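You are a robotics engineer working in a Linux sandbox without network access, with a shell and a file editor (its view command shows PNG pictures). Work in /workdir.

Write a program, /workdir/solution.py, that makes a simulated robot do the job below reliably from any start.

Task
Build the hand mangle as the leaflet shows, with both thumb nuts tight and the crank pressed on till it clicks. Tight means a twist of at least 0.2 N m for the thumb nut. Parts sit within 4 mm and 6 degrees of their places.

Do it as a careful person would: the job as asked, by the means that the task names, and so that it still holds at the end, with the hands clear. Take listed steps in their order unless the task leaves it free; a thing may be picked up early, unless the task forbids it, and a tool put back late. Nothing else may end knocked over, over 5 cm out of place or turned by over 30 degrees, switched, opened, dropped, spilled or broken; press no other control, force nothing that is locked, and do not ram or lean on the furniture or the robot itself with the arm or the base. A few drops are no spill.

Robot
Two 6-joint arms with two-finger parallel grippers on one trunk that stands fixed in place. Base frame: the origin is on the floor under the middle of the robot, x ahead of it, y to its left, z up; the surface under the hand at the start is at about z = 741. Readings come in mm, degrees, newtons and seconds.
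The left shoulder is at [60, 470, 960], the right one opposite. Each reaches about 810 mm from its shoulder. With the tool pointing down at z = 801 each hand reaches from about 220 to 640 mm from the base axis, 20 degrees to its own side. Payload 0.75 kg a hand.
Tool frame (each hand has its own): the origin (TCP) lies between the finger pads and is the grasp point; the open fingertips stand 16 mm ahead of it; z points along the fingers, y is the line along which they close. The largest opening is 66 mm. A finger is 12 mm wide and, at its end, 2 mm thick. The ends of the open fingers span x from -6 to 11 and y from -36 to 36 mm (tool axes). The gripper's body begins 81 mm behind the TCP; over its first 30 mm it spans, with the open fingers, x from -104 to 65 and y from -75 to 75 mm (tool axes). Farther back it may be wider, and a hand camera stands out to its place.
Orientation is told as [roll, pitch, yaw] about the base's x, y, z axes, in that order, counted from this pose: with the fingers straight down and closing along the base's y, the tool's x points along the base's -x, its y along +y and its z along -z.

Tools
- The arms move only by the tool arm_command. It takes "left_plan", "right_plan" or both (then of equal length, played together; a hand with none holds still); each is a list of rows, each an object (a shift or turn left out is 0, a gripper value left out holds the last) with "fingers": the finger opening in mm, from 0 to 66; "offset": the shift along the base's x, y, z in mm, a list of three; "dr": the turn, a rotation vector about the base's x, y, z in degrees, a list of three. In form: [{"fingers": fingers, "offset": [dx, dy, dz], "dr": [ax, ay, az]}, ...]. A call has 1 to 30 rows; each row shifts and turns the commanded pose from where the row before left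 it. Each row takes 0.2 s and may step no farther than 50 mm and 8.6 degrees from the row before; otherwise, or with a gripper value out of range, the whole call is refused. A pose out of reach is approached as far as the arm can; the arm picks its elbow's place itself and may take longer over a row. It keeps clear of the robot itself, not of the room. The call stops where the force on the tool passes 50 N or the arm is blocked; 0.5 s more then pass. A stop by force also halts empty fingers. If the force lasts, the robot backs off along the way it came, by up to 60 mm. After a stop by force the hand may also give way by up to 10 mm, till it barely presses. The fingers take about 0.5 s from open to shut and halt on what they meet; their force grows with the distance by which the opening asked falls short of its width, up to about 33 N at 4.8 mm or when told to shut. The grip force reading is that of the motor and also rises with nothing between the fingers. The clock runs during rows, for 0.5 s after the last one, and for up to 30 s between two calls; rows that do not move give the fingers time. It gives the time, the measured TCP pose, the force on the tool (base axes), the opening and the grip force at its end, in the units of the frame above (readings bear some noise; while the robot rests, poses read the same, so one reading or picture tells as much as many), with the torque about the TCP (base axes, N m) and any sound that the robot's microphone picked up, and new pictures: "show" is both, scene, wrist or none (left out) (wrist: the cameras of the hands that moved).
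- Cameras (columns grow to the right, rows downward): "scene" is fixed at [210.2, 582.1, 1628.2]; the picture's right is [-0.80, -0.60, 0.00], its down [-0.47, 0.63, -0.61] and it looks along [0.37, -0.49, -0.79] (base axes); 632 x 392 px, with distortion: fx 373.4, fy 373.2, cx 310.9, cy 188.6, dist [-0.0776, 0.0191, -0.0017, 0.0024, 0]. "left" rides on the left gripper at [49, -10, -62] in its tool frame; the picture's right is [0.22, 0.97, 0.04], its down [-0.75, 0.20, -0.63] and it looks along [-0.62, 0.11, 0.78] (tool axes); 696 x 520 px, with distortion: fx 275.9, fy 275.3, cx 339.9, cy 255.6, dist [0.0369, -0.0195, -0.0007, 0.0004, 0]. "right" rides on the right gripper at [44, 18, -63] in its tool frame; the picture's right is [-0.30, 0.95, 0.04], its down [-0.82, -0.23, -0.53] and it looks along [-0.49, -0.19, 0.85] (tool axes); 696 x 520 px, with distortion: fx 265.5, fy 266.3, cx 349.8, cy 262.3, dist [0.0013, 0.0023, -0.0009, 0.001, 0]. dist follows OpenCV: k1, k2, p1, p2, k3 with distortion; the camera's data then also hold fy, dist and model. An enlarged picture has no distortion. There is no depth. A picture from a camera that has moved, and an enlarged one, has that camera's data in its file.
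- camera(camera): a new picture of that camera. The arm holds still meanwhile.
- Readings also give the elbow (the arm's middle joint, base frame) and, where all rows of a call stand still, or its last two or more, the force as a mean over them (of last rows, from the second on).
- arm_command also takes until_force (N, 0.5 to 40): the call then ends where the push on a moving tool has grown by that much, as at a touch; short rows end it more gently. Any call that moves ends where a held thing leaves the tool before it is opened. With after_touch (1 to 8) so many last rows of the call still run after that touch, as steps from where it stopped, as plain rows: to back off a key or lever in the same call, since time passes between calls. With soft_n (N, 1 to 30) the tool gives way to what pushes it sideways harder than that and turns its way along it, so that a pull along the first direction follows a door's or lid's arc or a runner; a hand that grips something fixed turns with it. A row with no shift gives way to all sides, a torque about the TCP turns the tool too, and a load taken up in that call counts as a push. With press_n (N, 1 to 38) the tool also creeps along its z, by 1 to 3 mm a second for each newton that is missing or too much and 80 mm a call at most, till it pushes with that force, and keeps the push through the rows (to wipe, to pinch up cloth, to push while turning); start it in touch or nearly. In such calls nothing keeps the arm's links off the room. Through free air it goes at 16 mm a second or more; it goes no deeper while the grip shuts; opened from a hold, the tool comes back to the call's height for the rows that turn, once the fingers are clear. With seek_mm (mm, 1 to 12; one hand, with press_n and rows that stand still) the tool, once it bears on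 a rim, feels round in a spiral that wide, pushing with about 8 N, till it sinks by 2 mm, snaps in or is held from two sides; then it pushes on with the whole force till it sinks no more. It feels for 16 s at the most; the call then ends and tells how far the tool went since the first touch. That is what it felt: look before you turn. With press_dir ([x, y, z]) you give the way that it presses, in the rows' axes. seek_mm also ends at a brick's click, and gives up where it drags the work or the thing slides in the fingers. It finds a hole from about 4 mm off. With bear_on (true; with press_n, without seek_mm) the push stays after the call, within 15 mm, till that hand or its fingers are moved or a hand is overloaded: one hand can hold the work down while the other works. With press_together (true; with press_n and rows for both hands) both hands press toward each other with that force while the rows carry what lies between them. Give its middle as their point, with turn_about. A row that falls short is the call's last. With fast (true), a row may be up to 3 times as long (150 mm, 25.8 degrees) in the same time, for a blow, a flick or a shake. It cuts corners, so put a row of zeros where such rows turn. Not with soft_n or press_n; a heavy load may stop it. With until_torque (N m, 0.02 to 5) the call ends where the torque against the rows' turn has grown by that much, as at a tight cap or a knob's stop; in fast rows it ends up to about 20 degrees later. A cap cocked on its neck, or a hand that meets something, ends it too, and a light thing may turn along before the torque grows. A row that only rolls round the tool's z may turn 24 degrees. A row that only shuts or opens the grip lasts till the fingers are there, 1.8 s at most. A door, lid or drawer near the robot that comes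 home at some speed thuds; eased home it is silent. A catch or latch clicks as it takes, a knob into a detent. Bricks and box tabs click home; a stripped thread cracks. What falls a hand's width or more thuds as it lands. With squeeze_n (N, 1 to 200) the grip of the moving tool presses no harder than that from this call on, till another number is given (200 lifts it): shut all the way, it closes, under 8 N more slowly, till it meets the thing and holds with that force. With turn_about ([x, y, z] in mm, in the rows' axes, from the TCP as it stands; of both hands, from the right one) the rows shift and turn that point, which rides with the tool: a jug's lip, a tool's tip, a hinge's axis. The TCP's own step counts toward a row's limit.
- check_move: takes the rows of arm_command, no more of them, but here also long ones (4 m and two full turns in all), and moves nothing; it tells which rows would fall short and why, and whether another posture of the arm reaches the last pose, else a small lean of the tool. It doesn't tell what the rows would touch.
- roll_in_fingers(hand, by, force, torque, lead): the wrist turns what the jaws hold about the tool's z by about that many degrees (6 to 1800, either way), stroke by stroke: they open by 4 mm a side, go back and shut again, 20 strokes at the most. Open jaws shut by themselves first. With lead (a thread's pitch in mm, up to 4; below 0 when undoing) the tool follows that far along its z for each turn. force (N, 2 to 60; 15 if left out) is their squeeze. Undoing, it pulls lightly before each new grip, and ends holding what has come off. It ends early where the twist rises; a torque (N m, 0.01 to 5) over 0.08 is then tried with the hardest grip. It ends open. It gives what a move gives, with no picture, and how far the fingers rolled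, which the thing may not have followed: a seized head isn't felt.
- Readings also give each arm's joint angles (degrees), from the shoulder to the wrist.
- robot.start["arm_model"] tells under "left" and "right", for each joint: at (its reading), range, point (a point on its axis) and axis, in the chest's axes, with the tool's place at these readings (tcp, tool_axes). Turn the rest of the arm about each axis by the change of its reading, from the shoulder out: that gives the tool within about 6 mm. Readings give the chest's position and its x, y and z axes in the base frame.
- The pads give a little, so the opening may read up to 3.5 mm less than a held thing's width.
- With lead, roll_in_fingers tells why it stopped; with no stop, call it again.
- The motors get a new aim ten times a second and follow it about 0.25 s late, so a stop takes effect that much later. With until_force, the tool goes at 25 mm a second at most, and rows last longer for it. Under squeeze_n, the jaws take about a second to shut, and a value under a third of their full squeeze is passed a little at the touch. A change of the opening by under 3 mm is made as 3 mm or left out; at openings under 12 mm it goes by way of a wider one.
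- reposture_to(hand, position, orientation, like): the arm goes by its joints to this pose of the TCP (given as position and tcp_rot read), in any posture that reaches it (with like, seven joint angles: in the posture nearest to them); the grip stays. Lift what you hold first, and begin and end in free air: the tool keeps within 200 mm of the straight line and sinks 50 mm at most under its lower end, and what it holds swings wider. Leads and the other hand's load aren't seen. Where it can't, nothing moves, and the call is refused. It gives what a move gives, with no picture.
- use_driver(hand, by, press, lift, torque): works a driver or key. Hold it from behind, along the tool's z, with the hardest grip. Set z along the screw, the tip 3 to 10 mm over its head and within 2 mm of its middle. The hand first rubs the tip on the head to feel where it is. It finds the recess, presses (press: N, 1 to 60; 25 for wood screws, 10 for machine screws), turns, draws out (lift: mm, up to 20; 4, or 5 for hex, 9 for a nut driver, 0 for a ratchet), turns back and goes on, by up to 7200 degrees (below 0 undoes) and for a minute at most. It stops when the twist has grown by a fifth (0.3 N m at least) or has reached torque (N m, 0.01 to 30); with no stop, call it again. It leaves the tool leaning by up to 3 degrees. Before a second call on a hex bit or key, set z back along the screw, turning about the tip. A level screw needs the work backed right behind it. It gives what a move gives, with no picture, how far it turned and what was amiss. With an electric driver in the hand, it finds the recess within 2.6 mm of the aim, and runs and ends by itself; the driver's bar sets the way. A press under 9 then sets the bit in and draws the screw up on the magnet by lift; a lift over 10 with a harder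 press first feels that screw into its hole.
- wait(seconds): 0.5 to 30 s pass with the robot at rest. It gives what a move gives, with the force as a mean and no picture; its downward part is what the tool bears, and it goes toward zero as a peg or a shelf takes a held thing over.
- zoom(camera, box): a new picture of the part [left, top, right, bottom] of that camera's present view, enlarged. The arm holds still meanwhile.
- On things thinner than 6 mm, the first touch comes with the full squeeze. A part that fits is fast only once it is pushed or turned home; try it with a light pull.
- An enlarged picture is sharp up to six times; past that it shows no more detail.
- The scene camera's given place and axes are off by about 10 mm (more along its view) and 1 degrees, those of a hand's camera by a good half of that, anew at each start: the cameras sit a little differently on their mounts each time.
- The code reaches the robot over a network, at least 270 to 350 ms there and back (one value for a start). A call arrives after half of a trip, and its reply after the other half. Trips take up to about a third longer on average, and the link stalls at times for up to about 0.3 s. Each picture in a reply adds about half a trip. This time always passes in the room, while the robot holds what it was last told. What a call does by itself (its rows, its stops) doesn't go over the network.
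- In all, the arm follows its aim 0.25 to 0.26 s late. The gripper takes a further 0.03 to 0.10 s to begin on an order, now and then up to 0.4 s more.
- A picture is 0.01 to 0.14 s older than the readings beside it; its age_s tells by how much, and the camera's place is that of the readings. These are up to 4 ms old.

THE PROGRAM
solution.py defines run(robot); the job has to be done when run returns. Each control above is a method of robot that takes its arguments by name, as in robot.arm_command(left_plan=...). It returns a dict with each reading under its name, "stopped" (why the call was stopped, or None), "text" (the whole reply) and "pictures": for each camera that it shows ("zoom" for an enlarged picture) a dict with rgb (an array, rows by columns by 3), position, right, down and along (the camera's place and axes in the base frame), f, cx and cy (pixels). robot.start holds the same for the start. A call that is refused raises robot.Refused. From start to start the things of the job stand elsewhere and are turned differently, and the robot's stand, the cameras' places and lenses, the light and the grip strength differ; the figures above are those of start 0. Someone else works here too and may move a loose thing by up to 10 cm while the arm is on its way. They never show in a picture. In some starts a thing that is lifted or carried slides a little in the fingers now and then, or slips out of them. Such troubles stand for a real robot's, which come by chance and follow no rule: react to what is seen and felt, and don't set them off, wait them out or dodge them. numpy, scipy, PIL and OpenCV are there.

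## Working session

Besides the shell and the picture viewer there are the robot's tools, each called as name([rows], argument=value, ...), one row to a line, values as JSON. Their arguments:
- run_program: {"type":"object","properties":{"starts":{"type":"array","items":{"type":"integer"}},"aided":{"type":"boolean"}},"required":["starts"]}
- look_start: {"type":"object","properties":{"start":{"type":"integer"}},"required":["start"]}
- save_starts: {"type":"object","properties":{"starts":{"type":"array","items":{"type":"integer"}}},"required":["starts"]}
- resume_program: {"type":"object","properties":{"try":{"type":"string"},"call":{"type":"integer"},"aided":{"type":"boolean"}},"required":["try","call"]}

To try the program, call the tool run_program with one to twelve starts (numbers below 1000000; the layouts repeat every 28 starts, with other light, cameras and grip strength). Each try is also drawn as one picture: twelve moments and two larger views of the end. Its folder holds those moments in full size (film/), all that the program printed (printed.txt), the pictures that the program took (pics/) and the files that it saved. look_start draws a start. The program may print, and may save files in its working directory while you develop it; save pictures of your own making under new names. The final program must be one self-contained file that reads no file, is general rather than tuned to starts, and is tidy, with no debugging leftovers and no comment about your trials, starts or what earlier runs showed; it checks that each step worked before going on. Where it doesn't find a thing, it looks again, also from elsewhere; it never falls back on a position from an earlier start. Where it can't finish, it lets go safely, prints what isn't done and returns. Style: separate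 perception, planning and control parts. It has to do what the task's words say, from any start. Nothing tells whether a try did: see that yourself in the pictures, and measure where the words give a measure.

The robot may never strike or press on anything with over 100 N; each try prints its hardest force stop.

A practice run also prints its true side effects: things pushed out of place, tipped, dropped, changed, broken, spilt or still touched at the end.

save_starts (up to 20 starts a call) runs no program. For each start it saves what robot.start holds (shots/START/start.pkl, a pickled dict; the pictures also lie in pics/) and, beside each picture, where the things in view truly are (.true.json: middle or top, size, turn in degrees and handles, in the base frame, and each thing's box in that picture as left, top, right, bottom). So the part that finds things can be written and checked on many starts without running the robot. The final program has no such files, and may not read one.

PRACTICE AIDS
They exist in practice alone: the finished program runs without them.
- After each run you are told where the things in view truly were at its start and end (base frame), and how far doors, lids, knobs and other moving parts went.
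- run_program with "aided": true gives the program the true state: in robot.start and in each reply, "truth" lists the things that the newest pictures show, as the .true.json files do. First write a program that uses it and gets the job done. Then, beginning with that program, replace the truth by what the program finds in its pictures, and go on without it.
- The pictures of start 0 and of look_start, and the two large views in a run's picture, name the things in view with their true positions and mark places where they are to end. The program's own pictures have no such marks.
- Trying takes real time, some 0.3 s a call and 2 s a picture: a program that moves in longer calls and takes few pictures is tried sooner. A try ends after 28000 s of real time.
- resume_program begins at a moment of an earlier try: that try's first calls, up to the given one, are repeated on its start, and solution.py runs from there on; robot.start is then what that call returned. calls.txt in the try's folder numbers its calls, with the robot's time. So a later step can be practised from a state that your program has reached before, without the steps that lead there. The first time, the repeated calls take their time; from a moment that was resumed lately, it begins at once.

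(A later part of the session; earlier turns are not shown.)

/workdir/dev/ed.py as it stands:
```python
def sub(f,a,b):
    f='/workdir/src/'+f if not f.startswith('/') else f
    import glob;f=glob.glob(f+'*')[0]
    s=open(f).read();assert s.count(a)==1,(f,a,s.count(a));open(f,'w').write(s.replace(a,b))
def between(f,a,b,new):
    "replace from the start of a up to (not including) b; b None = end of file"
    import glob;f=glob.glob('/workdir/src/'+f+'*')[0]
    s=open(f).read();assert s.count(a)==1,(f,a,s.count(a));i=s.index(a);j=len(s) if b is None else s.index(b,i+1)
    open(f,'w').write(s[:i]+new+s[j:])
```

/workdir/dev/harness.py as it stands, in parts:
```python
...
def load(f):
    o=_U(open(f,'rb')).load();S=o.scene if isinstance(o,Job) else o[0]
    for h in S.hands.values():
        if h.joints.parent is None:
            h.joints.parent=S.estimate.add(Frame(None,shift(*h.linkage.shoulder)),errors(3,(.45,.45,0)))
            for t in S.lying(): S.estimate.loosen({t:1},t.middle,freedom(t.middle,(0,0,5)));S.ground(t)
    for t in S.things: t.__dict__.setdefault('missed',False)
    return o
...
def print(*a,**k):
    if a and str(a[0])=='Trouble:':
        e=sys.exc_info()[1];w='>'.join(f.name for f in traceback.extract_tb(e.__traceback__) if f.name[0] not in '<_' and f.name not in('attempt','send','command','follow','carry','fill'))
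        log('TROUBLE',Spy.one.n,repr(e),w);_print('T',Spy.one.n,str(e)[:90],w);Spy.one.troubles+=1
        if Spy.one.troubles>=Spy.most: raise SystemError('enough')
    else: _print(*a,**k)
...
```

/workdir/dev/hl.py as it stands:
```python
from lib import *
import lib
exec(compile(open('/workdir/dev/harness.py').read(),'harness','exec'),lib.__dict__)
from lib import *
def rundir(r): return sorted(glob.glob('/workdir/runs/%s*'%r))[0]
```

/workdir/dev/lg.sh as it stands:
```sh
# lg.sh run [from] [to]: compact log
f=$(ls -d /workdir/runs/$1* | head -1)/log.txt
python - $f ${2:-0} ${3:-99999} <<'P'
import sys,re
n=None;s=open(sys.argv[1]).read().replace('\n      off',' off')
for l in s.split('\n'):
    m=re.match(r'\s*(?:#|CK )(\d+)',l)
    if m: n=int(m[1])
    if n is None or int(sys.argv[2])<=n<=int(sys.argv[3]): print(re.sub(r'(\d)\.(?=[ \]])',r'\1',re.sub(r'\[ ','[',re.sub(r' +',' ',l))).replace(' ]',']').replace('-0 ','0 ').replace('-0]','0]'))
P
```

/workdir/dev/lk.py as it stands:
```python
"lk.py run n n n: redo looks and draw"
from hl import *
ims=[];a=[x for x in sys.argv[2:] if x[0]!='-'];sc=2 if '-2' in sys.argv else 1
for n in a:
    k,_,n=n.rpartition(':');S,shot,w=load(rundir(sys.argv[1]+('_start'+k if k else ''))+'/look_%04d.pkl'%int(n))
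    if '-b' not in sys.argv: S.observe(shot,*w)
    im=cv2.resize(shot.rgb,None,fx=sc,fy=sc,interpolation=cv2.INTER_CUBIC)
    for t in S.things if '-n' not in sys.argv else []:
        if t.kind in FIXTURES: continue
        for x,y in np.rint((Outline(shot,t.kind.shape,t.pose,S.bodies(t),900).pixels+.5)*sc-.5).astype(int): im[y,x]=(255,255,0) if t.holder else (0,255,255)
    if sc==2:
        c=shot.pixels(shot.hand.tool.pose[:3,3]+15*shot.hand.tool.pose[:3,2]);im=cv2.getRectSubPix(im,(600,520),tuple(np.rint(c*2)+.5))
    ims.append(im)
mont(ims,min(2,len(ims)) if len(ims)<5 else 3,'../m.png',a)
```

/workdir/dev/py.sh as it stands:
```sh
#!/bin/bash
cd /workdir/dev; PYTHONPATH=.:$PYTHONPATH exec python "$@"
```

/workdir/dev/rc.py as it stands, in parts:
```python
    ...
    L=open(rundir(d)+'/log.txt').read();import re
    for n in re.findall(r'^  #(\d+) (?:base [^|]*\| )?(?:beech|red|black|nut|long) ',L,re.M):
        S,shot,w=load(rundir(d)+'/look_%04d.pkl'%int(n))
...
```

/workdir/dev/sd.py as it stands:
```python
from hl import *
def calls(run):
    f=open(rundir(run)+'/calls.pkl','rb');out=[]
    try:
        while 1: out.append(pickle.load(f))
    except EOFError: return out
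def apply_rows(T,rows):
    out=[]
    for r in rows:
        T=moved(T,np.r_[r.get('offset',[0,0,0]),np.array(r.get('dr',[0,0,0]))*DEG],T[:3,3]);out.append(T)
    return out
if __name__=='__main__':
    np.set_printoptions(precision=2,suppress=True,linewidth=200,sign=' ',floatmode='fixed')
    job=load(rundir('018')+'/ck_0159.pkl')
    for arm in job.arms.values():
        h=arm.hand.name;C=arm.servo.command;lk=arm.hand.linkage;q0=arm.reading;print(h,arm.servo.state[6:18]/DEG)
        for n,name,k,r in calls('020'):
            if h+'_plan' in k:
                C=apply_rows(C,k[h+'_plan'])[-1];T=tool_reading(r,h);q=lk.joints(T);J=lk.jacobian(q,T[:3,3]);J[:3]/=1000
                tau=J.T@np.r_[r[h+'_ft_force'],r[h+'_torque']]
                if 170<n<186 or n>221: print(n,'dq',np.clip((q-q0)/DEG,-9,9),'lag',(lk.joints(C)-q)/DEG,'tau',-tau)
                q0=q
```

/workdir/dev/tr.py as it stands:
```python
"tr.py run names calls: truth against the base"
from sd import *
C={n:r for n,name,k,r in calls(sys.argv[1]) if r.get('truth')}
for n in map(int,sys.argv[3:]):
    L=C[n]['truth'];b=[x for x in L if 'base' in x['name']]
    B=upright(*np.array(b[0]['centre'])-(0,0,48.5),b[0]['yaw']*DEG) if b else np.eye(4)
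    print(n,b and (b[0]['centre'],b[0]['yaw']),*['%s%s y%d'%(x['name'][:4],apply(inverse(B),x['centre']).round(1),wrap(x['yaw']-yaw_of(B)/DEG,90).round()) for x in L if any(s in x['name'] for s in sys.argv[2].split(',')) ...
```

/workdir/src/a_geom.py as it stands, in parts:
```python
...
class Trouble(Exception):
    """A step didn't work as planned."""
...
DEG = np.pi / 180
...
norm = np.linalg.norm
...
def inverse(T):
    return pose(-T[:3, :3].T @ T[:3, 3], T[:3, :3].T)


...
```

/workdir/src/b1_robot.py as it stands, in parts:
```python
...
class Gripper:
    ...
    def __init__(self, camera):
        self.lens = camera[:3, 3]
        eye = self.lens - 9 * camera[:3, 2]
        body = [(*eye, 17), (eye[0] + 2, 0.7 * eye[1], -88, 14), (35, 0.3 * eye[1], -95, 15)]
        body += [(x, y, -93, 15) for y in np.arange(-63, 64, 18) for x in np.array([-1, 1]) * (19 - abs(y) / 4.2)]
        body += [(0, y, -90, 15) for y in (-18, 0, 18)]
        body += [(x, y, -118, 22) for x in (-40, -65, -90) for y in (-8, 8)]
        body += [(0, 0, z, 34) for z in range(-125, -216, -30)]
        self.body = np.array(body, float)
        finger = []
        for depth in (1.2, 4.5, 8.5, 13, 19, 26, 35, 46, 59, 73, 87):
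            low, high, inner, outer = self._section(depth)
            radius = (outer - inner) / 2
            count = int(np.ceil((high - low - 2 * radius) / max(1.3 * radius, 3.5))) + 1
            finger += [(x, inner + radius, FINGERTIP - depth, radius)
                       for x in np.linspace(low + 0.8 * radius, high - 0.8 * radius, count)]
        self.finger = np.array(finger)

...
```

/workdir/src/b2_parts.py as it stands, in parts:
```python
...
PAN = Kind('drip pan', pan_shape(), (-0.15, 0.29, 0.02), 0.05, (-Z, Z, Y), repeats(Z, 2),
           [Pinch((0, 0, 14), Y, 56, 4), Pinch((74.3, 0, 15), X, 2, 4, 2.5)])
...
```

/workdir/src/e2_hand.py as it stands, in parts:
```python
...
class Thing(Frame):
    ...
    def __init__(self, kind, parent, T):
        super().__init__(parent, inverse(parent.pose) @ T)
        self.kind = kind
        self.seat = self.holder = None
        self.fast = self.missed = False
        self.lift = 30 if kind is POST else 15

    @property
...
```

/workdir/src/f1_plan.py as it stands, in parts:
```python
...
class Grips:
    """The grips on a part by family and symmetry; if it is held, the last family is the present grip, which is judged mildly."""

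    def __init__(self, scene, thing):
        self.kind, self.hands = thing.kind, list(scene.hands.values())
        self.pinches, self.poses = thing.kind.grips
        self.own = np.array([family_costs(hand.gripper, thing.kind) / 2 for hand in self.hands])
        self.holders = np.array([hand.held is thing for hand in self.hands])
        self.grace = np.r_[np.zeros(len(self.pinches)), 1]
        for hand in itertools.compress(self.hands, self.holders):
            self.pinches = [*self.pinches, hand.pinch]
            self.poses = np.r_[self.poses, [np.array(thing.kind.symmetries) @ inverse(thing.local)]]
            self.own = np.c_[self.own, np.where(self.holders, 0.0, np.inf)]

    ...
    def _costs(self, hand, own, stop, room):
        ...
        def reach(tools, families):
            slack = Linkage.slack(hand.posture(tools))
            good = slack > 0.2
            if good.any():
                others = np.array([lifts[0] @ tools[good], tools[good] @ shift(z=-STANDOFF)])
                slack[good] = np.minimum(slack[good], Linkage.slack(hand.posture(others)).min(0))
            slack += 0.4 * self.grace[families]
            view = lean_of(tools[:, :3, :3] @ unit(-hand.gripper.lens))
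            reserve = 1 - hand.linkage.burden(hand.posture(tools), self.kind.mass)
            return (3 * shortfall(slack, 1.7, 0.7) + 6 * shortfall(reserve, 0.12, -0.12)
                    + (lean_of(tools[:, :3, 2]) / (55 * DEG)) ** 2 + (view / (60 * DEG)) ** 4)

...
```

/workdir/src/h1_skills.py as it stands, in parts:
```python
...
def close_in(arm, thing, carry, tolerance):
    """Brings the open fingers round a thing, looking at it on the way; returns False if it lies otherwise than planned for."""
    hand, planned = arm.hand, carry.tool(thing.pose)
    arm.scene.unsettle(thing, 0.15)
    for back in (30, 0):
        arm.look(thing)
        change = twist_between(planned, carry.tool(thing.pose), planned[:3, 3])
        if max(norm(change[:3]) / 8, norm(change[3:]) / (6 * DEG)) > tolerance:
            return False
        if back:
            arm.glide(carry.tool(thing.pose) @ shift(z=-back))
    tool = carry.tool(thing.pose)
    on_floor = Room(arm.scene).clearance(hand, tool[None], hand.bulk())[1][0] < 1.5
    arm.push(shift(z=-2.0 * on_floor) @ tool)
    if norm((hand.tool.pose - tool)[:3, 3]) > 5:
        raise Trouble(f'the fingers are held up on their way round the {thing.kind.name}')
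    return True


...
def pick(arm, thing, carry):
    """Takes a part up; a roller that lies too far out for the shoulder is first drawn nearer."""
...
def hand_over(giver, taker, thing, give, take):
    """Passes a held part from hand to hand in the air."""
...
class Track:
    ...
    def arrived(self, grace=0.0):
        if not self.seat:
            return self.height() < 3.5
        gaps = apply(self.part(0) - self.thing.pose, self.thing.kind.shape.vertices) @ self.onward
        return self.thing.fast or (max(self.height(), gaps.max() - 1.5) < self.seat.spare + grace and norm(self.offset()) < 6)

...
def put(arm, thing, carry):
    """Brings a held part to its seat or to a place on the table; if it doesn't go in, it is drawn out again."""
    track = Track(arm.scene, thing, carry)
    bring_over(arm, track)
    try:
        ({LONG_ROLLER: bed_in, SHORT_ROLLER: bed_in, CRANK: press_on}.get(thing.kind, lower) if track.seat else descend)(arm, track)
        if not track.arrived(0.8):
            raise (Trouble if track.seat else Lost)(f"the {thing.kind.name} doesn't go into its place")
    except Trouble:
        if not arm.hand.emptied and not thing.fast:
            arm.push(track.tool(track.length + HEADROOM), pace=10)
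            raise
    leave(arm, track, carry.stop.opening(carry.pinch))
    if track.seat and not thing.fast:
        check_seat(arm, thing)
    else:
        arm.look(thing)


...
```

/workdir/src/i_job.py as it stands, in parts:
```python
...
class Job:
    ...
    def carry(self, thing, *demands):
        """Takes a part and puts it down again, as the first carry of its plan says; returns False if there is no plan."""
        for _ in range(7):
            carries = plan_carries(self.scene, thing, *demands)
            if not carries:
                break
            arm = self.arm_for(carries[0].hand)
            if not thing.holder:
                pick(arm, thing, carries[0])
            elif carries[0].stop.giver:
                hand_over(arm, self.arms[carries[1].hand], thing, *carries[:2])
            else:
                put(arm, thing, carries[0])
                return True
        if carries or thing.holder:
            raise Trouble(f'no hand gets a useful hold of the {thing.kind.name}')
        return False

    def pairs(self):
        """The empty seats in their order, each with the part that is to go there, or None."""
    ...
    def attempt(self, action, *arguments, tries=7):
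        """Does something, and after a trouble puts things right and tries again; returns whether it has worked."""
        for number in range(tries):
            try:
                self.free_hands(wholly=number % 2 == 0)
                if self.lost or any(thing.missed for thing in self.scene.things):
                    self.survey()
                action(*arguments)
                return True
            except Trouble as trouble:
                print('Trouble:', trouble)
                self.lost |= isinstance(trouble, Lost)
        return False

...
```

```bash
cd /workdir; cp -r src src_bak_$(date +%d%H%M); cd dev; cat > /tmp/e1.py <<'EOF'
from ed import *
sub('b1',"""        body += [(x, y, -118, 22) for x in (-40, -65, -90) for y in (-8, 8)]
""","""        body += [(x, y, -118, 22) for x in (-40, -65, -90) for y in (-8, 8)] + [(-98, y, -102, 12) for y in (-14, 14)]
""")
sub('h1',"[:3, 3]) > 5:\n        raise Trouble(f'the fingers are held up","[:3, 3]) > 5 + 2 * on_floor:\n        raise Trouble(f'the fingers are held up")
sub('e2',"""        self.fast = self.missed = False
""","""        self.fast = self.missed = False
        self.failed_grips = []
""")
sub('f1',"""        self.holders = np.array([hand.held is thing for hand in self.hands])
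""","""        for grip in thing.failed_grips:
            apart = inverse(grip) @ self.poses
            self.own += 0.6 * ((norm(apart[..., :3, 3], axis=-1) < 12) & (np.trace(apart, axis1=2, axis2=3) > 2 + 2 * np.cos(20 * DEG))).any(1)
        self.holders = np.array([hand.held is thing for hand in self.hands])
""")
sub('f1','''    """The grips on a part by family and symmetry; if it is held, the last family is the present grip, which is judged mildly."""
''','''    """The grips on a part by family and symmetry; those like one that has failed cost more.

    If the part is held, the last family is the present grip, which is judged mildly.
    """
''')
sub('i_',"""            if not thing.holder:
                pick(arm, thing, carries[0])
            elif carries[0].stop.giver:
                hand_over(arm, self.arms[carries[1].hand], thing, *carries[:2])
            else:
                put(arm, thing, carries[0])
                return True
""","""            try:
                if not thing.holder:
                    pick(arm, thing, carries[0])
                elif carries[0].stop.giver:
                    hand_over(arm, self.arms[carries[1].hand], thing, *carries[:2])
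                else:
                    put(arm, thing, carries[0])
                    return True
            except Trouble:
                thing.failed_grips.append(carries[0].grip)
                raise
""")
sub('i_',"""            except Trouble as trouble:
                print('Trouble:', trouble)
                self.lost |=""","""            except (Trouble, np.linalg.LinAlgError) as trouble:
                print('Trouble:', trouble)
                self.lost |=""")
sub('h1',"if not track.arrived(0.8):","if not track.arrived(3.2 if thing.kind is PAN else 0.8):")
EOF
./py.sh /tmp/e1.py; sed -i "s/for t in S.things: t.__dict__.setdefault('missed',False)/for t in S.things: t.__dict__.setdefault('missed',False);t.__dict__.setdefault('failed_grips',[])/" harness.py; cat f.sh; W=150 bash f.sh 051_start9 338 375
```

```text
# f.sh run from to [from to ...]
r=$1; shift; while [ $# -gt 0 ]; do bash /workdir/dev/lg.sh $r $1 $2 | cut -c1-${W:-130} | grep -vE "^ #[0-9]+ [LR][0-9]+ z[0-9]+ F-?[0-9]+ *$|^CK|^TROU" | sed -E "s/'stopped': 'stopped in //; s/; the commanded.*//; s/ e\([-0-9,]*\)| e\?//"; shift 2; echo; done
 #338 R5 z992 F2 offR 0.5,0.2,-0.3
 #339 beech* 88/277 | post 69/224
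 miss 1.0 h 3.7 0.4,0.7,0.0
 #340 R2 z981 F2 off 0.7,0.5,-0.6
 #341 R3 z968 F5 off 0.5,2.4,2.7
 #342 R3 z960 F12 off 3.0,4.8,11.4 r1.8
 #343 beech* 76>90/285 d8.7,2.6 | post 76/201 d1.6,0.7
 arrived False h 140.7 [-3.1 -15 140 4.2 0.6 0.7]
 #344 R15 z958 F0 off -0.2,-0.2,-0.9
 #345 beech* 90/272 | post 75/199 d1.4,0.1
 arrived False h 135.8 [-3.5 0.2 135.8 0.1 -0.2 0]
 #346 R2 z950 F6 off 1.5,2.5,3.2
 #347 R2 z949 F16 off 2.8,4.7,13.0 r2.0
 #348 beech* 90/263 | post 77/217 d1.3,0.5
 arrived False h 129.0 [-3.6 -1.4 129.1 1.8 1 0.8]
 #349 R15 z950 F3 off 1.4,1.6,3.3
 #350 beech* 89/261 | post 77/217
 arrived False h 129.1 [-3.6 0.6 129.1 0.3 0.1 0.1]
 #351 R14 z950 F3 off 1.9,1.7,3.5
 #352 beech* 89/271 | post 77/217
 arrived False h 129.2 [-3.4 0.8 129.2 0.4 0 0.2]
 #353 R6 z956 F2 offR -0.3,-1.0,-1.2
 #354 beech* 90/272 | post 81/198
 miss 0.6 h -28.2 -0.5,-0.1,0.0
 #355 R2 z950 F5 off 0.3,1.3,4.0
 #356 R2 z949 F13 off 2.8,3.6,12.9 r1.5
 #357 beech* 91/272 | post 82/216 d0.8,0.2
 arrived False h 129.1 [-3.6 -0.9 129.1 1.5 0.4 0.5]
 #358 R15 z950 F4 off 0.6,1.7,3.3
 #359 beech* 89/272 | post 78/216
 arrived False h 129.2 [-3.5 -0.5 129.2 0.4 0.1 0.3]
 #360 R14 z950 F2 off 1.2,1.8,3.4
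 #361 beech* 91/272 | post 81/214
 arrived False h 129.1 [-3.1 -0.1 129.1 0.4 0.1 0.2]
 #362 R6 z956 F1 offR 0.1,1.3,-1.6
 #363 beech* 90/273 | post 74/201
 miss 2.2 h -28.5 0.0,2.0,-0.0
 #364 R5 z957 F3 offR 1.1,-0.5,-0.1
 #365 beech* 90/272 | post 84/198
 miss 0.7 h -27.2 0.6,-0.0,-0.0
 #366 R2 z950 F5 off 0.7,0.7,3.1
 #367 R2 z949 F14 off 2.9,2.2,13.1 r1.7
 #368 beech* 90/274 | post 87/215 d0.8,0.1
 arrived False h 128.9 [-1 -0.7 129 1.6 0.8 0.4]
 #369 R15 z950 F2 off 0.4,-0.6,3.4
 #370 beech* 88/264 | post 86/214
 arrived False h 128.9 [-0.6 -0.1 128.9 0.3 0.1 -0.2]
 #371 R14 z950 F3 off 0.8,0.5,3.6
 #372 beech* 90/274 | post 84/215
 arrived False h 129.1 [-1.2 -0.2 129.1 0.4 0.3 0]
 arrived False h 129.1 [-1.2 -0.2 129.1 0.4 0.3 0]
 #373 R6 z1004 F-5 off -0.8,-0.9,0.8
 #374 beech* 91/272 | post 70/239 d0.8,0.1
PUT beech right pinch (0, -36, 23) skew [0 0] lean 54/53 from [423.4 -151.3 969.9] to [425 -152 787.4] seat t799
 #375 beech* 91/272 | post 71/237
```

```bash
cd /workdir/dev; python gap.py 051_start9 350:349 357:356 2>&1 | cut -c1-300 | head -20; grep -E "^PUT|^PICK|^TROU" ../runs/051_start9/log.txt | sed -n 14,32p | cut -c1-170; python lk.py 051 -2 9:350 >/dev/null
```

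```text
350:349 F [-1.8 -4.7  2.9] Ftool [-1.4 -4.7 -3. ] nearest point of force line [-8.8  6.6 -6.2] up [-0.81, 0.0, -0.58]
   [('-0.8', 'beech0', [-2.0, 16.0, 15.0, 1.0]), ('-0.8', 'beech2', [-2.0, 16.0, 15.0, 1.0]), ('14.8', 'beech1', [-2.0, 16.0, 15.0, 1.0]), ('27.7', 'post0', [-2.0, -16.0, 15.0, 1.0])]
   tips in part [[0.5, -36.7, 24.7], [0.3, -43.5, 15.4]] z [0.02, 0.81, -0.59]
357:356 F [-1.6 -2.  12.8] Ftool [-9.7 -2.  -8.6] nearest point of force line [-20.6 -16.2  26.9] up [-0.82, 0.01, -0.57]
   [('-0.8', 'beech0', [-2.0, 16.0, 15.0, 1.0]), ('-0.8', 'beech2', [-2.0, 16.0, 15.0, 1.0]), ('14.9', 'beech1', [-2.0, 16.0, 15.0, 1.0]), ('26.3', 'post0', [-2.0, -16.0, 15.0, 1.0])]
   tips in part [[0.5, -36.8, 24.7], [0.3, -43.6, 15.4]] z [0.02, 0.81, -0.59]
PUT beech left pinch (0, -36, 23) skew [0. 0.] lean 30/30 from [ 267.8 -127.4  777.1] to [426.8  82.1 787.4] seat t402
TROUBLE 202 Lost('stopped in row 5 (left hand): the held thing left the tool; the commanded pose is now the measured one') put>bring_over>travel
PICK beech right pinch (0, -14, 16.5) skew [0. 0.] lean 37/52 from [ 283.  -100.5  756.3] to [ 518.2 -616.3  760.7] table t536
PUT beech right pinch (0, -14, 16.5) skew [0. 0.] lean 37/52 from [ 281.  -100.   789.2] to [ 504.2 -616.3  760.9] table t582
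PICK beech right pinch (0, -14, 23) skew [0. 0.] lean 7/7 from [ 392.5 -577.   742. ] to [ 272.  -126.   742.9] table t616
PUT beech right pinch (0, -14, 23) skew [0. 0.] lean 6/6 from [ 392.3 -578.1  775.4] to [ 272.  -126.   742.9] table t636
PICK beech left pinch (0, -36, 23) skew [0. 0.] lean 29/29 from [ 271.3 -126.9  742.4] to [426.9  81.9 787.3] seat t656
PUT beech left pinch (0, -36, 23) skew [0. 0.] lean 29/29 from [ 273.4 -128.6  775.9] to [426.9  81.9 787.3] seat t671
PICK beech right pinch (0, -36, 23) skew [0. 0.] lean 52/37 from [ 508.3 -622.4  760.5] to [ 425.3 -152.   787.4] seat t714
PUT beech right pinch (0, -36, 23) skew [0. 0.] lean 52/56 from [ 516.2 -639.7  790.1] to [ 425.3 -152.   787.4] seat t728
TROUBLE 373 Trouble("the beech bearing doesn't go into its place") put
PUT beech right pinch (0, -36, 23) skew [0. 0.] lean 54/53 from [ 423.4 -151.3  969.9] to [ 425.  -152.   787.4] seat t799
TROUBLE 409 Trouble("the beech bearing doesn't go into its place") put
PICK beech right pinch (0, -36, 23) skew [0. 0.] lean 30/29 from [ 344.5 -563.8  742.2] to [ 426.2 -152.2  787.2] seat t941
PUT beech right pinch (0, -36, 23) skew [0. 0.] lean 29/30 from [ 348.  -563.3  775.2] to [ 426.2 -152.2  787.2] seat t958
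PICK long left pinch (0, 0, 0) skew [0. 0.] lean 14/21 from [520.  389.7 770.1] to [398.6 -34.8 820. ] seat t1019
PUT long left pinch (0, 0, 0) skew [0. 0.] lean 14/21 from [521.3 389.1 808.3] to [398.6 -34.8 820. ] seat t1032
PICK red right pinch (0, -36, 34) skew [0. 0.] lean 7/7 from [ 376.2 -334.1  748.3] to [ 272.  -182.   742.8] table t1066
PUT red right pinch (0, -36, 34) skew [0. 0.] lean 7/7 from [ 376.6 -334.3  781.3] to [ 272.  -182.   742.7] table t1080
```

View /workdir/m.png

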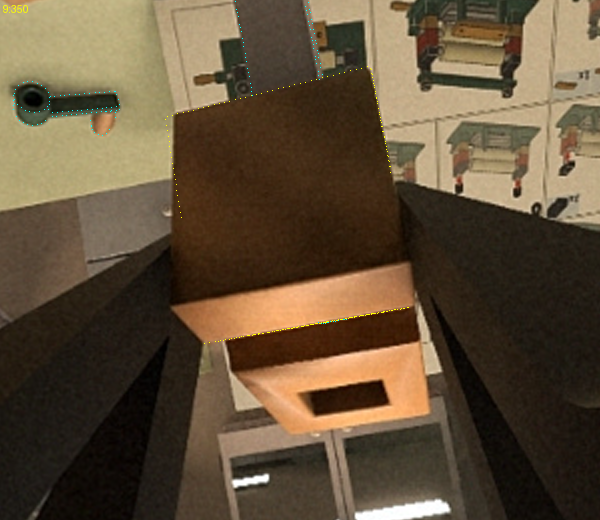

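```bash
cd /workdir/dev; python tr.py 051_start9 beech,post 339 343 345 348 350 372 2>&1 | cut -c1-250; W=150 bash f.sh 051_start9 328 337; python lk.py 051 9:333 9:339 9:343 9:345 >/dev/null
```

```text
339 ([392.0, -35.0, 792.0], -91.0) squa[-117.6   33.   109.5] y0 beec[-117.3   19.    61.5] y0 squa[116.4  34.  109.5] y0 beec[116.9   8.  239.5] y-1
343 ([392.0, -35.0, 792.0], -91.0) squa[-117.6   33.   109.5] y0 beec[-117.3   19.    61.5] y0 squa[114.4  36.  109.5] y0 beec[111.8  10.  211.5] y-1
345 ([392.0, -35.0, 792.0], -91.0) squa[-117.6   33.   109.5] y0 beec[-117.3   19.    61.5] y0 squa[116.4  34.  109.5] y0 beec[114.8  15.  206.5] y-1
348 ([392.0, -35.0, 792.0], -91.0) squa[-117.6   33.   109.5] y0 beec[-117.3   19.    61.5] y0 squa[114.4  34.  109.5] y0 beec[111.7  17.  199.5] y0
350 ([392.0, -35.0, 792.0], -91.0) squa[-117.6   33.   109.5] y0 beec[-117.3   19.    61.5] y0 squa[115.4  33.  109.5] y0 beec[113.8  15.  199.5] y-1
372 ([392.0, -35.0, 792.0], -91.0) squa[-117.6   33.   109.5] y0 beec[-117.3   19.    61.5] y0 squa[116.4  33.  109.5] y0 beec[116.8  14.  199.5] y-1
 #328 R4 z837 F-6 off -0.4,0.4,-0.6
 #329 beech* 73>83/304 d18.3,19.0
PUT beech right pinch (0, -36, 23) skew [0 0] lean 52/56 from [516.2 -639.7 790.1] to [425.3 -152 787.4] seat t728
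 #331 beech* 87/277 d0.7,0.7
 #333 beech* 89/277 | post 75/219 d1.0,0.6
 #335 beech* 89/277 | post 70/227 d0.8,0.8
 #336 R6 z993 F4 offR 1.6,1.4,0.0
 #337 beech* 88/276 | post 67/223
 miss 2.1 h 4.1 1.0,1.7,0.0
```

View /workdir/m.png

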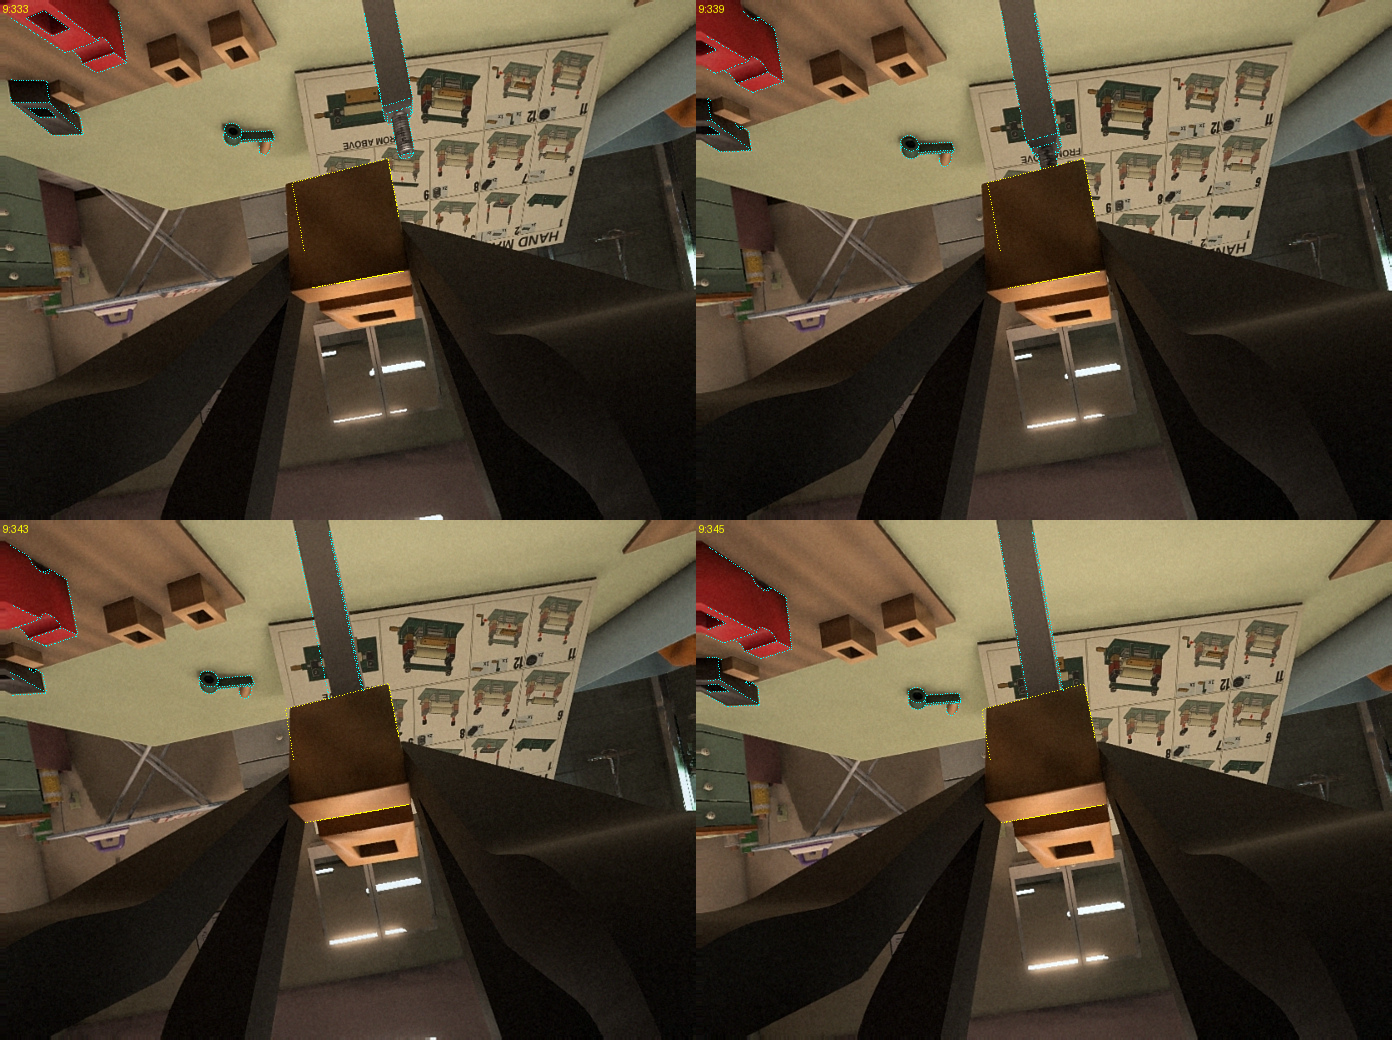

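```bash
cd /workdir/dev; cat > /tmp/e1.py <<'EOF'
from ed import *
sub('f1',"+ (view / (60 * DEG)) ** 4)","+ (view / (60 * DEG)) ** 4 + bool(stop.seat) * (view / (70 * DEG)) ** 12)")
EOF
./py.sh /tmp/e1.py; W=170 bash f.sh 051_start10 880 893; W=170 bash f.sh 051_start12 150 170 | awk 'NR<8||NR%2==0'; grep -n "^CK" ../runs/051_start12/log.txt | tail -9
```

```text
 #881 base 77/270 | nut 60/192 d5.5,0.3 | short 71/49 d1.1,0.8 | bar 83/205 d1.8,1.4 | red 64/143 d0.3,0.9 | black 72/186 | washer 63/49 | spring 65/32
 #882 R1 z948 F-3 off -0.3,1.2,-8.1 r11.2
 #883 R1 z948 F0 w27.5 
 #884 R28 z948 F2 {'until_torque': 0.3} 
 #885 R1 z948 F1 w44.5 
 #887 base 74/253 | nut 55>56/198 d1.2,0.2 | long 85/74 | bar 79/220 d1.3,0.8 | red 69/132 d0.5,0.7 | black 77/178 | washer 72/63 | spring 69/35
 #888 R1 z942 F-4 off -0.4,2.0,-15.0 r12.9
 #889 R1 z948 F2 w0.0 {row 1 (right hand): the held thing left the tool
 #890 R1 z948 F0 w44.7 
 #892 R1 z1087 F2 w65.7 

 #150 L6 z846 F-4 off 1.3,-0.3,0.8
 #151 base 76/445 | pan 87/591 d2.1,0.6
 seated [-1.3 -1.3 -0.8 0.2 0.5 -0.3]
PICK post right pinch (0, 0, 130) skew [-20 0] lean 59/60 from [624.8 -212 750] to [445.4 132.3 756.6] seat t334
 #153 R1 z1099 F2 w40.0 
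 #155 base 53/83 d1.3,0.1 | post 82/285 d1.2,4.2 | post 87/321 d0.6,0.6
 #156 R3 z896 F1 off -2.0,-1.9,-1.0
 #157 post 83/284 d0.6,1.1 | post 87/319
 #159 R1 z881 F4 w13.7 
 #161 R1 z885 F-11 off -0.8,-2.0,-10.2 r1.2
 #163 R1 z889 F-11 off 0.4,-4.3,-9.5 r1.3
 #165 R1 z894 F-12 off 0.2,-4.1,-10.0 r1.3
 #167 R1 z901 F-12 off 0.2,-3.1,-8.6 r1.0
 #169 R5 z885 F5 off 0.6,0.3,4.4 r0.7

1112:CK 697 nut
1163:CK 728 nut
1205:CK 754 tighten
1296:CK 832 tighten
1429:CK 946 tighten
1453:CK 967 crank
1545:CK 1025 hang
1590:CK 1056 shelf
1634:CK 1084 end
```

```bash
cd /workdir/dev; W=110 bash f.sh 051_start10 800 882 | grep -v "w27\|w44" | sed -E 's/ \| (short|bar|red|black|washer|spring|long|post) .*//' | tail -42; cat cl.py | head -20
```

```text
 #821 R28 z963 F1 {'until_torque': 0.3} 
 #824 base 76>74/334 | nut 56>62/184 d1.0,0.7
 #825 R1 z962 F2 off -0.3,-0.2,-0.4
 #827 R28 z962 F-1 {'until_torque': 0.3} 
 #830 base 76/335 | nut 62/188 d1.0,0.4
 #831 R1 z961 F1 off -0.0,-1.1,-1.0
 #833 R28 z961 F0 {'until_torque': 0.3} 
 #836 base 78>75/319 | nut 60>64/182 d0.5,0.9
 #837 R1 z961 F1 off 0.2,-1.9,-0.1
 #839 R28 z961 F0 {'until_torque': 0.3} 
 #840 R1 z961 F2 w45.1 
 #842 base 74>75/332 | nut 55>56/189 d1.6,0.2
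 #843 R1 z964 F-2 off 0.2,-1.9,2.5
 #845 R28 z966 F1 {'until_torque': 0.3} 
 #846 R1 z966 F-1 w45.1 
 #848 base 77/336 | nut 59>60/179 d2.6,0.2
 #849 R1 z962 F3 off -0.8,0.2,0.3
 #851 R28 z966 F-1 {'until_torque': 0.3} 
 #852 R1 z966 F-2 w45.1 
 #854 base 77/326 | nut 59>61/186 d1.4,0.3
 #855 R1 z964 F-3 off -1.3,-0.1,3.2
 #857 R28 z967 F-3 {'until_torque': 0.3} 
 #858 R1 z966 F-1 w45.1 
 #860 base 78>77/333 | nut 58/187 d2.4,0.1
 #861 R1 z968 F-3 off 0.5,-0.4,5.4
 #863 R28 z966 F0 {'until_torque': 0.3} 
 #864 R1 z966 F-3 w45.4 
 #866 base 78/338 | nut 59>60/185 d2.0,0.3
 #867 R1 z969 F3 off -1.3,-2.4,8.5
 #868 R1 z968 F1 w0.0 
 #869 R1 z968 F-3 w45.1 
 #871 base 68>72/344 d0.8,0.3 | nut 59>61/175 d3.4,0.2
 #872 R1 z966 F2 off -0.3,-1.4,6.5
 #874 R28 z966 F0 {'until_torque': 0.3} {row 28 (right hand): the held thing left the t
 #875 R1 z966 F0 {'until_torque': 0.6} 
 #876 R1 z966 F1 {'until_torque': 0.6} 
 #877 R1 z966 F0 {'until_torque': 0.6} 
 #878 R1 z966 F2 {'until_torque': 0.6} 
 #879 R1 z966 F1 w45.6 
 #881 base 77/270 | nut 60/192 d5.5,0.3
 #882 R1 z948 F-3 off -0.3,1.2,-8.1 r11.2

"cl.py run from to: raw calls"
from sd import *
for n,name,k,r in calls(sys.argv[1]):
    if int(sys.argv[2])<=n<=int(sys.argv[3]) and name=='arm_command':
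        for h in('left','right'):
            if h+'_plan' in k: print(n,h[0],len(k[h+'_plan']),np.sum([x.get('offset',[0,0,0]) for x in k[h+'_plan']],0).round(),np.round(r[h+'_position']),np.round(r[h+'_ft_force']),np.round(r[h+'_joint angles']) if '-j' in sys.argv else '',r['text'][:300] if r['stopped'] and '-t' in sys.argv else '')
```

```bash
cd /workdir/dev; python cl.py 051_start10 833 870 -j | cut -c1-170; cat > /tmp/x.py <<'EOF'
from sd import *
for n,name,k,r in calls('051_start10'):
    if n in (841,845) and name=='arm_command': print(n,{a:b for a,b in r.items() if not a.startswith(('left','right','chest','truth','text'))}, r['text'][:200])
EOF
./py.sh /tmp/x.py
```

```text
833 r 28 [  1.   2. -14.] [ 456. -114.  961.] [-3. -2.  0.] [ 42.  40.   0.  48.  -0.  94. 111.] 
834 r 1 [0 0 0] [ 456. -114.  961.] [-2. -1.  2.] [ 42.  40.   0.  48.  -0.  94. 111.] 
835 r 29 [-0.  0.  1.] [ 457. -114.  961.] [3. 3. 3.] [  42.   40.    0.   48.   -1.   94. -112.] 
837 r 1 [-2. -4. 13.] [ 456. -117.  961.] [10. 10.  1.] [  42.   40.    0.   49.   -1.   93. -113.] 
838 r 1 [0 0 0] [ 456. -117.  962.] [5. 6. 0.] [  42.   40.    0.   49.   -0.   94. -113.] 
839 r 28 [  3.   2. -14.] [ 456. -114.  961.] [-10.  -6.  -0.] [ 42.  40.   0.  48.  -0.  94. 111.] 
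840 r 1 [0 0 0] [ 457. -116.  961.] [2. 2. 2.] [ 42.  40.   0.  48.  -0.  94. 111.] 
841 r 29 [-0.  0.  1.] [ 457. -116.  957.] [3. 3. 1.] [  42.   40.    0.   49.   -0.   93. -112.] 
843 r 1 [-1.  0. 19.] [ 458. -118.  964.] [ 4.  3. -2.] [  42.   40.    0.   48.   -1.   94. -113.] 
844 r 1 [0 0 0] [ 458. -118.  966.] [-1. -0.  1.] [  42.   39.    0.   48.   -1.   94. -113.] 
845 r 28 [-0. -0. -2.] [ 454. -114.  966.] [7. 8. 1.] [ 42.  39.   0.  49.  -0.  94. 111.] 
846 r 1 [0 0 0] [ 456. -117.  966.] [ 3.  3. -1.] [ 42.  39.   0.  49.  -0.  94. 111.] 
847 r 29 [  0.   1. -16.] [ 458. -117.  963.] [-3. -3.  0.] [  42.   40.    0.   48.   -1.   94. -113.] 
849 r 1 [-2. -3. 11.] [ 456. -118.  962.] [11. 12.  3.] [  42.   39.    0.   50.   -1.   93. -113.] 
850 r 1 [0 0 0] [ 456. -118.  962.] [13. 11.  3.] [  42.   39.    0.   50.   -0.   93. -113.] 
851 r 28 [ 1. -1. -2.] [ 454. -116.  966.] [ 5.  5. -1.] [ 42.  39.   0.  50.  -0.  93. 111.] 
852 r 1 [0 0 0] [ 456. -119.  966.] [-2. -1. -2.] [ 42.  39.   0.  50.  -0.  93. 111.] 
853 r 29 [  1.   1. -11.] [ 458. -119.  956.] [6. 5. 2.] [  42.   40.    0.   50.   -1.   92. -113.] 
855 r 1 [-2.  0. 18.] [ 456. -119.  964.] [ 0.  2. -3.] [  42.   39.    0.   49.   -0.   93. -113.] 
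856 r 1 [0 0 0] [ 455. -118.  964.] [ 3.  3. -0.] [  42.   39.    0.   49.   -0.   93. -113.] 
857 r 28 [ 0. -2. -6.] [ 453. -116.  967.] [ 4.  6. -3.] [ 42.  39.   0.  50.  -0.  93. 111.] 
858 r 1 [0 0 0] [ 453. -117.  966.] [-4. -3. -1.] [ 42.  39.   0.  50.  -0.  93. 111.] 
859 r 29 [  1.   1. -11.] [ 457. -120.  958.] [-5. -5. -3.] [  42.   40.    0.   50.   -1.   93. -113.] 
861 r 1 [-4.  3. 20.] [ 456. -119.  968.] [ 4.  3. -3.] [  42.   39.    0.   49.   -0.   93. -113.] 
862 r 1 [0 0 0] [ 456. -119.  968.] [12. 10.  2.] [  42.   38.    0.   50.   -0.   93. -113.] 
863 r 28 [ 1. -3. -6.] [ 452. -115.  966.] [8. 8. 0.] [ 42.  39.   0.  49.   0.  94. 111.] 
864 r 1 [0 0 0] [ 452. -116.  966.] [-7. -6. -3.] [ 42.  39.   0.  49.   0.  94. 111.] 
865 r 29 [  2.   0. -11.] [ 457. -119.  955.] [ 3.  2. -2.] [  42.   40.    0.   50.   -1.   92. -113.] 
867 r 1 [-5. -1. 13.] [ 454. -122.  969.] [10. 10.  3.] [  42.   38.    0.   51.   -1.   93. -113.] 
868 r 1 [0 0 0] [ 451. -119.  968.] [10. 11.  1.] [  42.   38.    0.   51.   -1.   93. -113.] 
869 r 1 [0 0 0] [ 452. -121.  968.] [ 2.  2. -3.] [  42.   38.    0.   51.   -1.   93. -113.] 
870 r 1 [-0. -0. -0.] [ 452. -121.  968.] [ 3.  2. -2.] [  42.   38.    0.   51.   -1.   93. -113.] 
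841 {'stopped': None, 'time_s': 1578.6, 'pictures': {}} time_s: 1578.6
left_position: [280.9, 497.8, 1103.1]
left_tcp_rot: [0.3, -1.3, -4.6]
left_ft_force: [4.9, 0.1, 1.4]
left_torque: [-0.05, -0.16, 0.04]
left_gripper_width: 44.9
left_grasp_force: 0.1
lef
845 {'stopped': None, 'time_s': 1588.4, 'pictures': {}} time_s: 1588.4
left_position: [280.9, 497.8, 1103.1]
left_tcp_rot: [0.3, -1.3, -4.6]
left_ft_force: [5.6, 0.2, 2.0]
left_torque: [-0.02, -0.2, 0.04]
left_gripper_width: 44.9
left_grasp_force: 0.0
left
```

```bash
cd /workdir/dev; W=110 bash f.sh 051_start12 832 966 | grep -v "w4[45]" | sed -E 's/ \| (short|bar|red|black|washer|spring|long|post) .*//; s/base [^|]*\| //; s/.until_torque.: //' | tr -d '\n' | sed 's/ #/\n#/g' | paste - - - - | cut -c1-200
```

```text
	#833 R1 z1099 F-2 w65.9 	#835 nut 72>74/100 d2.0,1.5 	#837 nut 60>65/157 d1.3,1.5
#838 R1 z966 F3 off -0.3,-0.2,2.6	#839 R1 z967 F1 w27.7 	#840 R28 z966 F4 {0.3} 	#843 nut 55>58/166 d0.9,0.4
#844 R2 z970 F-4 off 0.0,-0.4,7.5	#845 R1 z971 F1 w27.0 	#846 R28 z970 F4 {0.3} 	#849 nut 65>67/158 d1.1,0.9
#850 R1 z975 F2 off -0.3,-0.7,12.8 r1.5	#851 R1 z975 F1 w0.0 	#854 nut 66>68/140 d1.2,0.4	#855 R1 z973 F-3 off -0.9,-1.5,10.8 r1.1
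#856 R1 z974 F-3 w0.0 	#859 nut 62>63/141 d2.8,0.1	#860 R1 z970 F-4 off -0.6,-1.6,7.8 r0.9	#861 R1 z970 F0 w27.4 
#862 R28 z972 F1 {0.3} 	#865 nut 60>63/154 d1.1,0.7	#866 R1 z969 F3 off -0.5,-1.3,7.9 r1.1	#867 R1 z969 F1 w27.0 
#868 R28 z970 F-6 {0.3} 	#871 nut 58>60/162 d1.0,0.5	#872 R1 z971 F3 off -1.1,-0.4,10.6 r1.0	#873 R1 z974 F2 w0.0 
#876 nut 60>62/141 d2.0,0.3	#877 R1 z972 F-1 off -1.4,-1.1,11.3 r1.1	#878 R1 z972 F-1 w0.0 	#881 nut 62>63/140 d2.0,0.2
#882 R1 z969 F4 off -0.9,-0.5,9.0 r0.9	#883 R1 z969 F2 w27.4 	#884 R28 z969 F1 {0.3} 	#887 nut 56>59/160 d0.9,0.1
#888 R1 z970 F4 off 0.3,-1.5,10.5 r0.9	#889 R1 z970 F3 w0.0 	#892 nut 57>60/136 d4.5,0.4	#893 R1 z969 F4 off 0.4,-1.6,8.6 r1.2
#894 R1 z969 F0 w27.0 	#895 R28 z979 F0 {0.3} 	#898 nut 63>66/153 d3.2,0.3	#899 R1 z959 F-3 off 1.4,1.6,1.4 r0.7
#900 R1 z962 F-1 w28.1 	#901 R28 z961 F3 {0.3} 	#904 nut 68>69/143 d3.5,0.3	#905 R1 z969 F-4 off -0.6,-0.1,9.4 r0.8
#906 R1 z969 F0 w26.6 	#907 R28 z980 F-4 {0.3} {row 18 (right hand): the held thing left the 	#908 R1 z980 F-2 {0.6} 	#909 R1 z980 F-2 {0.6} 
#910 R1 z980 F-3 {0.6} 	#911 R1 z980 F-3 {0.6} 	#914 nut 59>62/154 d2.6,0.3	#915 R1 z963 F-1 off -2.3,-0.8,4.0 r11.5
#916 R1 z962 F5 w27.4 	#917 R28 z971 F-1 {0.3} 	#920 nut 65/161 d3.0,0.4	#921 R1 z960 F2 off -1.5,-2.8,1.8 r11.0
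#922 R1 z960 F4 w27.0 	#923 R28 z960 F-4 {0.3} 	#926 nut 68/139 d1.9,0.1	#927 R1 z959 F3 off -0.7,-2.5,0.9 r7.4
#928 R1 z960 F-1 w27.0 	#929 R28 z964 F0 {0.3} {row 4 (right hand): the held thing left the to	#930 R1 z964 F-1 {0.6} 	#931 R1 z964 F-1 {0.6} 
#932 R1 z962 F4 {0.6} 	#933 R1 z961 F6 {0.6} 	#936 nut 53>67/150 d5.6,3.4	#937 R1 z965 F1 off 0.2,0.4,5.8 r11.6
#938 R1 z965 F0 w26.6 	#939 R28 z967 F-1 {0.3} {row 4 (right hand): the held thing left the t	#940 R1 z966 F4 {0.6} 	#941 R1 z962 F1 {0.6} 
#942 R1 z963 F-4 {0.6} 	#943 R1 z964 F-2 {0.6} 	#947 R1 z1087 F-1 w65.9 	#949 nut 71>74/100 d2.3,0.7
#951 nut 63>64/176 d1.4,0.4	#952 R1 z948 F0 off 1.7,2.7,-11.1 r11.2	#953 R1 z948 F4 w27.0 	#954 R28 z952 F1 {0.3} {row 7 (right hand): the held thing left the to
#955 R1 z951 F5 {0.6} 	#956 R1 z951 F7 {0.6} 	#957 R1 z953 F5 {0.6} 	#958 R1 z953 F-2 {0.6} 
#961 nut 61>65/140 d5.7,0.5	#962 R2 z963 F-4 off -5.6,-1.4,3.5 r11.7	#963 R1 z963 F0 w27.7 	#964 R28 z963 F0 {0.3} {row 5 (right hand): the torque grew by the amo
#965 R1 z963 F2 {0.6} 			
```

```bash
cd /workdir/dev; python cl.py 051_start12 836 862 -j | cut -c1-170
```

```text
836 r 5 [  2.   3. -82.] [ 481. -104.  962.] [-11.  -8.  -4.] [  41.   50.    0.   30.    1.  102. -113.] 
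838 r 1 [-2. -1. 19.] [ 479. -106.  966.] [14. 11.  3.] [  41.   48.    0.   32.    1.  101. -112.] 
839 r 1 [0 0 0] [ 479. -106.  967.] [5. 4. 1.] [  41.   48.    0.   32.    1.  101. -112.] 
840 r 28 [ 2. -2. -1.] [ 478. -106.  966.] [15. 12.  4.] [ 41.  48.   0.  33.   1. 101. 112.] 
841 r 1 [0 0 0] [ 478. -106.  966.] [-5. -4. -3.] [ 41.  48.   0.  33.   1. 101. 112.] 
842 r 29 [  1.   1. -12.] [ 480. -107.  953.] [-0. -0. -3.] [  40.   49.    0.   33.    1.  100. -112.] 
844 r 2 [-0. -0. 22.] [ 480. -107.  970.] [-0. -1. -4.] [  40.   48.    0.   32.    1.  101. -112.] 
845 r 1 [0 0 0] [ 480. -107.  971.] [10.  9.  1.] [  40.   47.    0.   33.    1.  100. -112.] 
846 r 28 [ -1.   0. -25.] [ 478. -105.  970.] [-8. -6.  4.] [ 41.  49.   0.  30.   1. 102. 112.] 
847 r 1 [0 0 0] [ 479. -105.  970.] [-9. -8. -4.] [ 41.  49.   0.  30.   1. 103. 112.] 
848 r 29 [ 1. -0.  7.] [ 480. -106.  956.] [13. 11.  3.] [  41.   49.    0.   32.    1.  100. -112.] 
850 r 1 [-0. -1. 21.] [ 480. -107.  975.] [11. 11.  2.] [  40.   47.    0.   33.    1.  100. -113.] 
851 r 1 [0 0 0] [ 480. -107.  975.] [9. 8. 1.] [  40.   47.    0.   33.    1.  100. -113.] 
852 r 1 [0 0 0] [ 481. -108.  975.] [1. 1. 1.] [  40.   47.    0.   33.    1.  100. -113.] 
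853 r 1 [ 0. -0.  0.] [ 481. -108.  975.] [ 1.  0. -1.] [  40.   47.    0.   33.    1.  100. -113.] 
855 r 1 [  1.   1. -18.] [ 480. -108.  973.] [-10.  -7.  -3.] [  40.   47.    0.   33.    1.  100. -113.] 
856 r 1 [0 0 0] [ 480. -108.  974.] [-12. -10.  -3.] [  40.   48.    0.   32.    1.  101. -113.] 
857 r 1 [0 0 0] [ 481. -109.  974.] [ 1.  1. -0.] [  40.   47.    0.   32.    1.  101. -113.] 
858 r 1 [ 0. -0. -0.] [ 481. -109.  974.] [1. 1. 0.] [  40.   47.    0.   32.    1.  101. -113.] 
860 r 1 [-1.  5. -1.] [ 481. -105.  970.] [-11. -11.  -4.] [  41.   49.    0.   30.    1.  102. -113.] 
861 r 1 [0 0 0] [ 480. -104.  970.] [-12. -11.  -0.] [  41.   49.    0.   30.    1.  102. -112.] 
862 r 28 [ 0. -2. 12.] [ 480. -103.  972.] [7. 5. 1.] [ 41.  51.   0.  26.   2. 105. 111.] 
```

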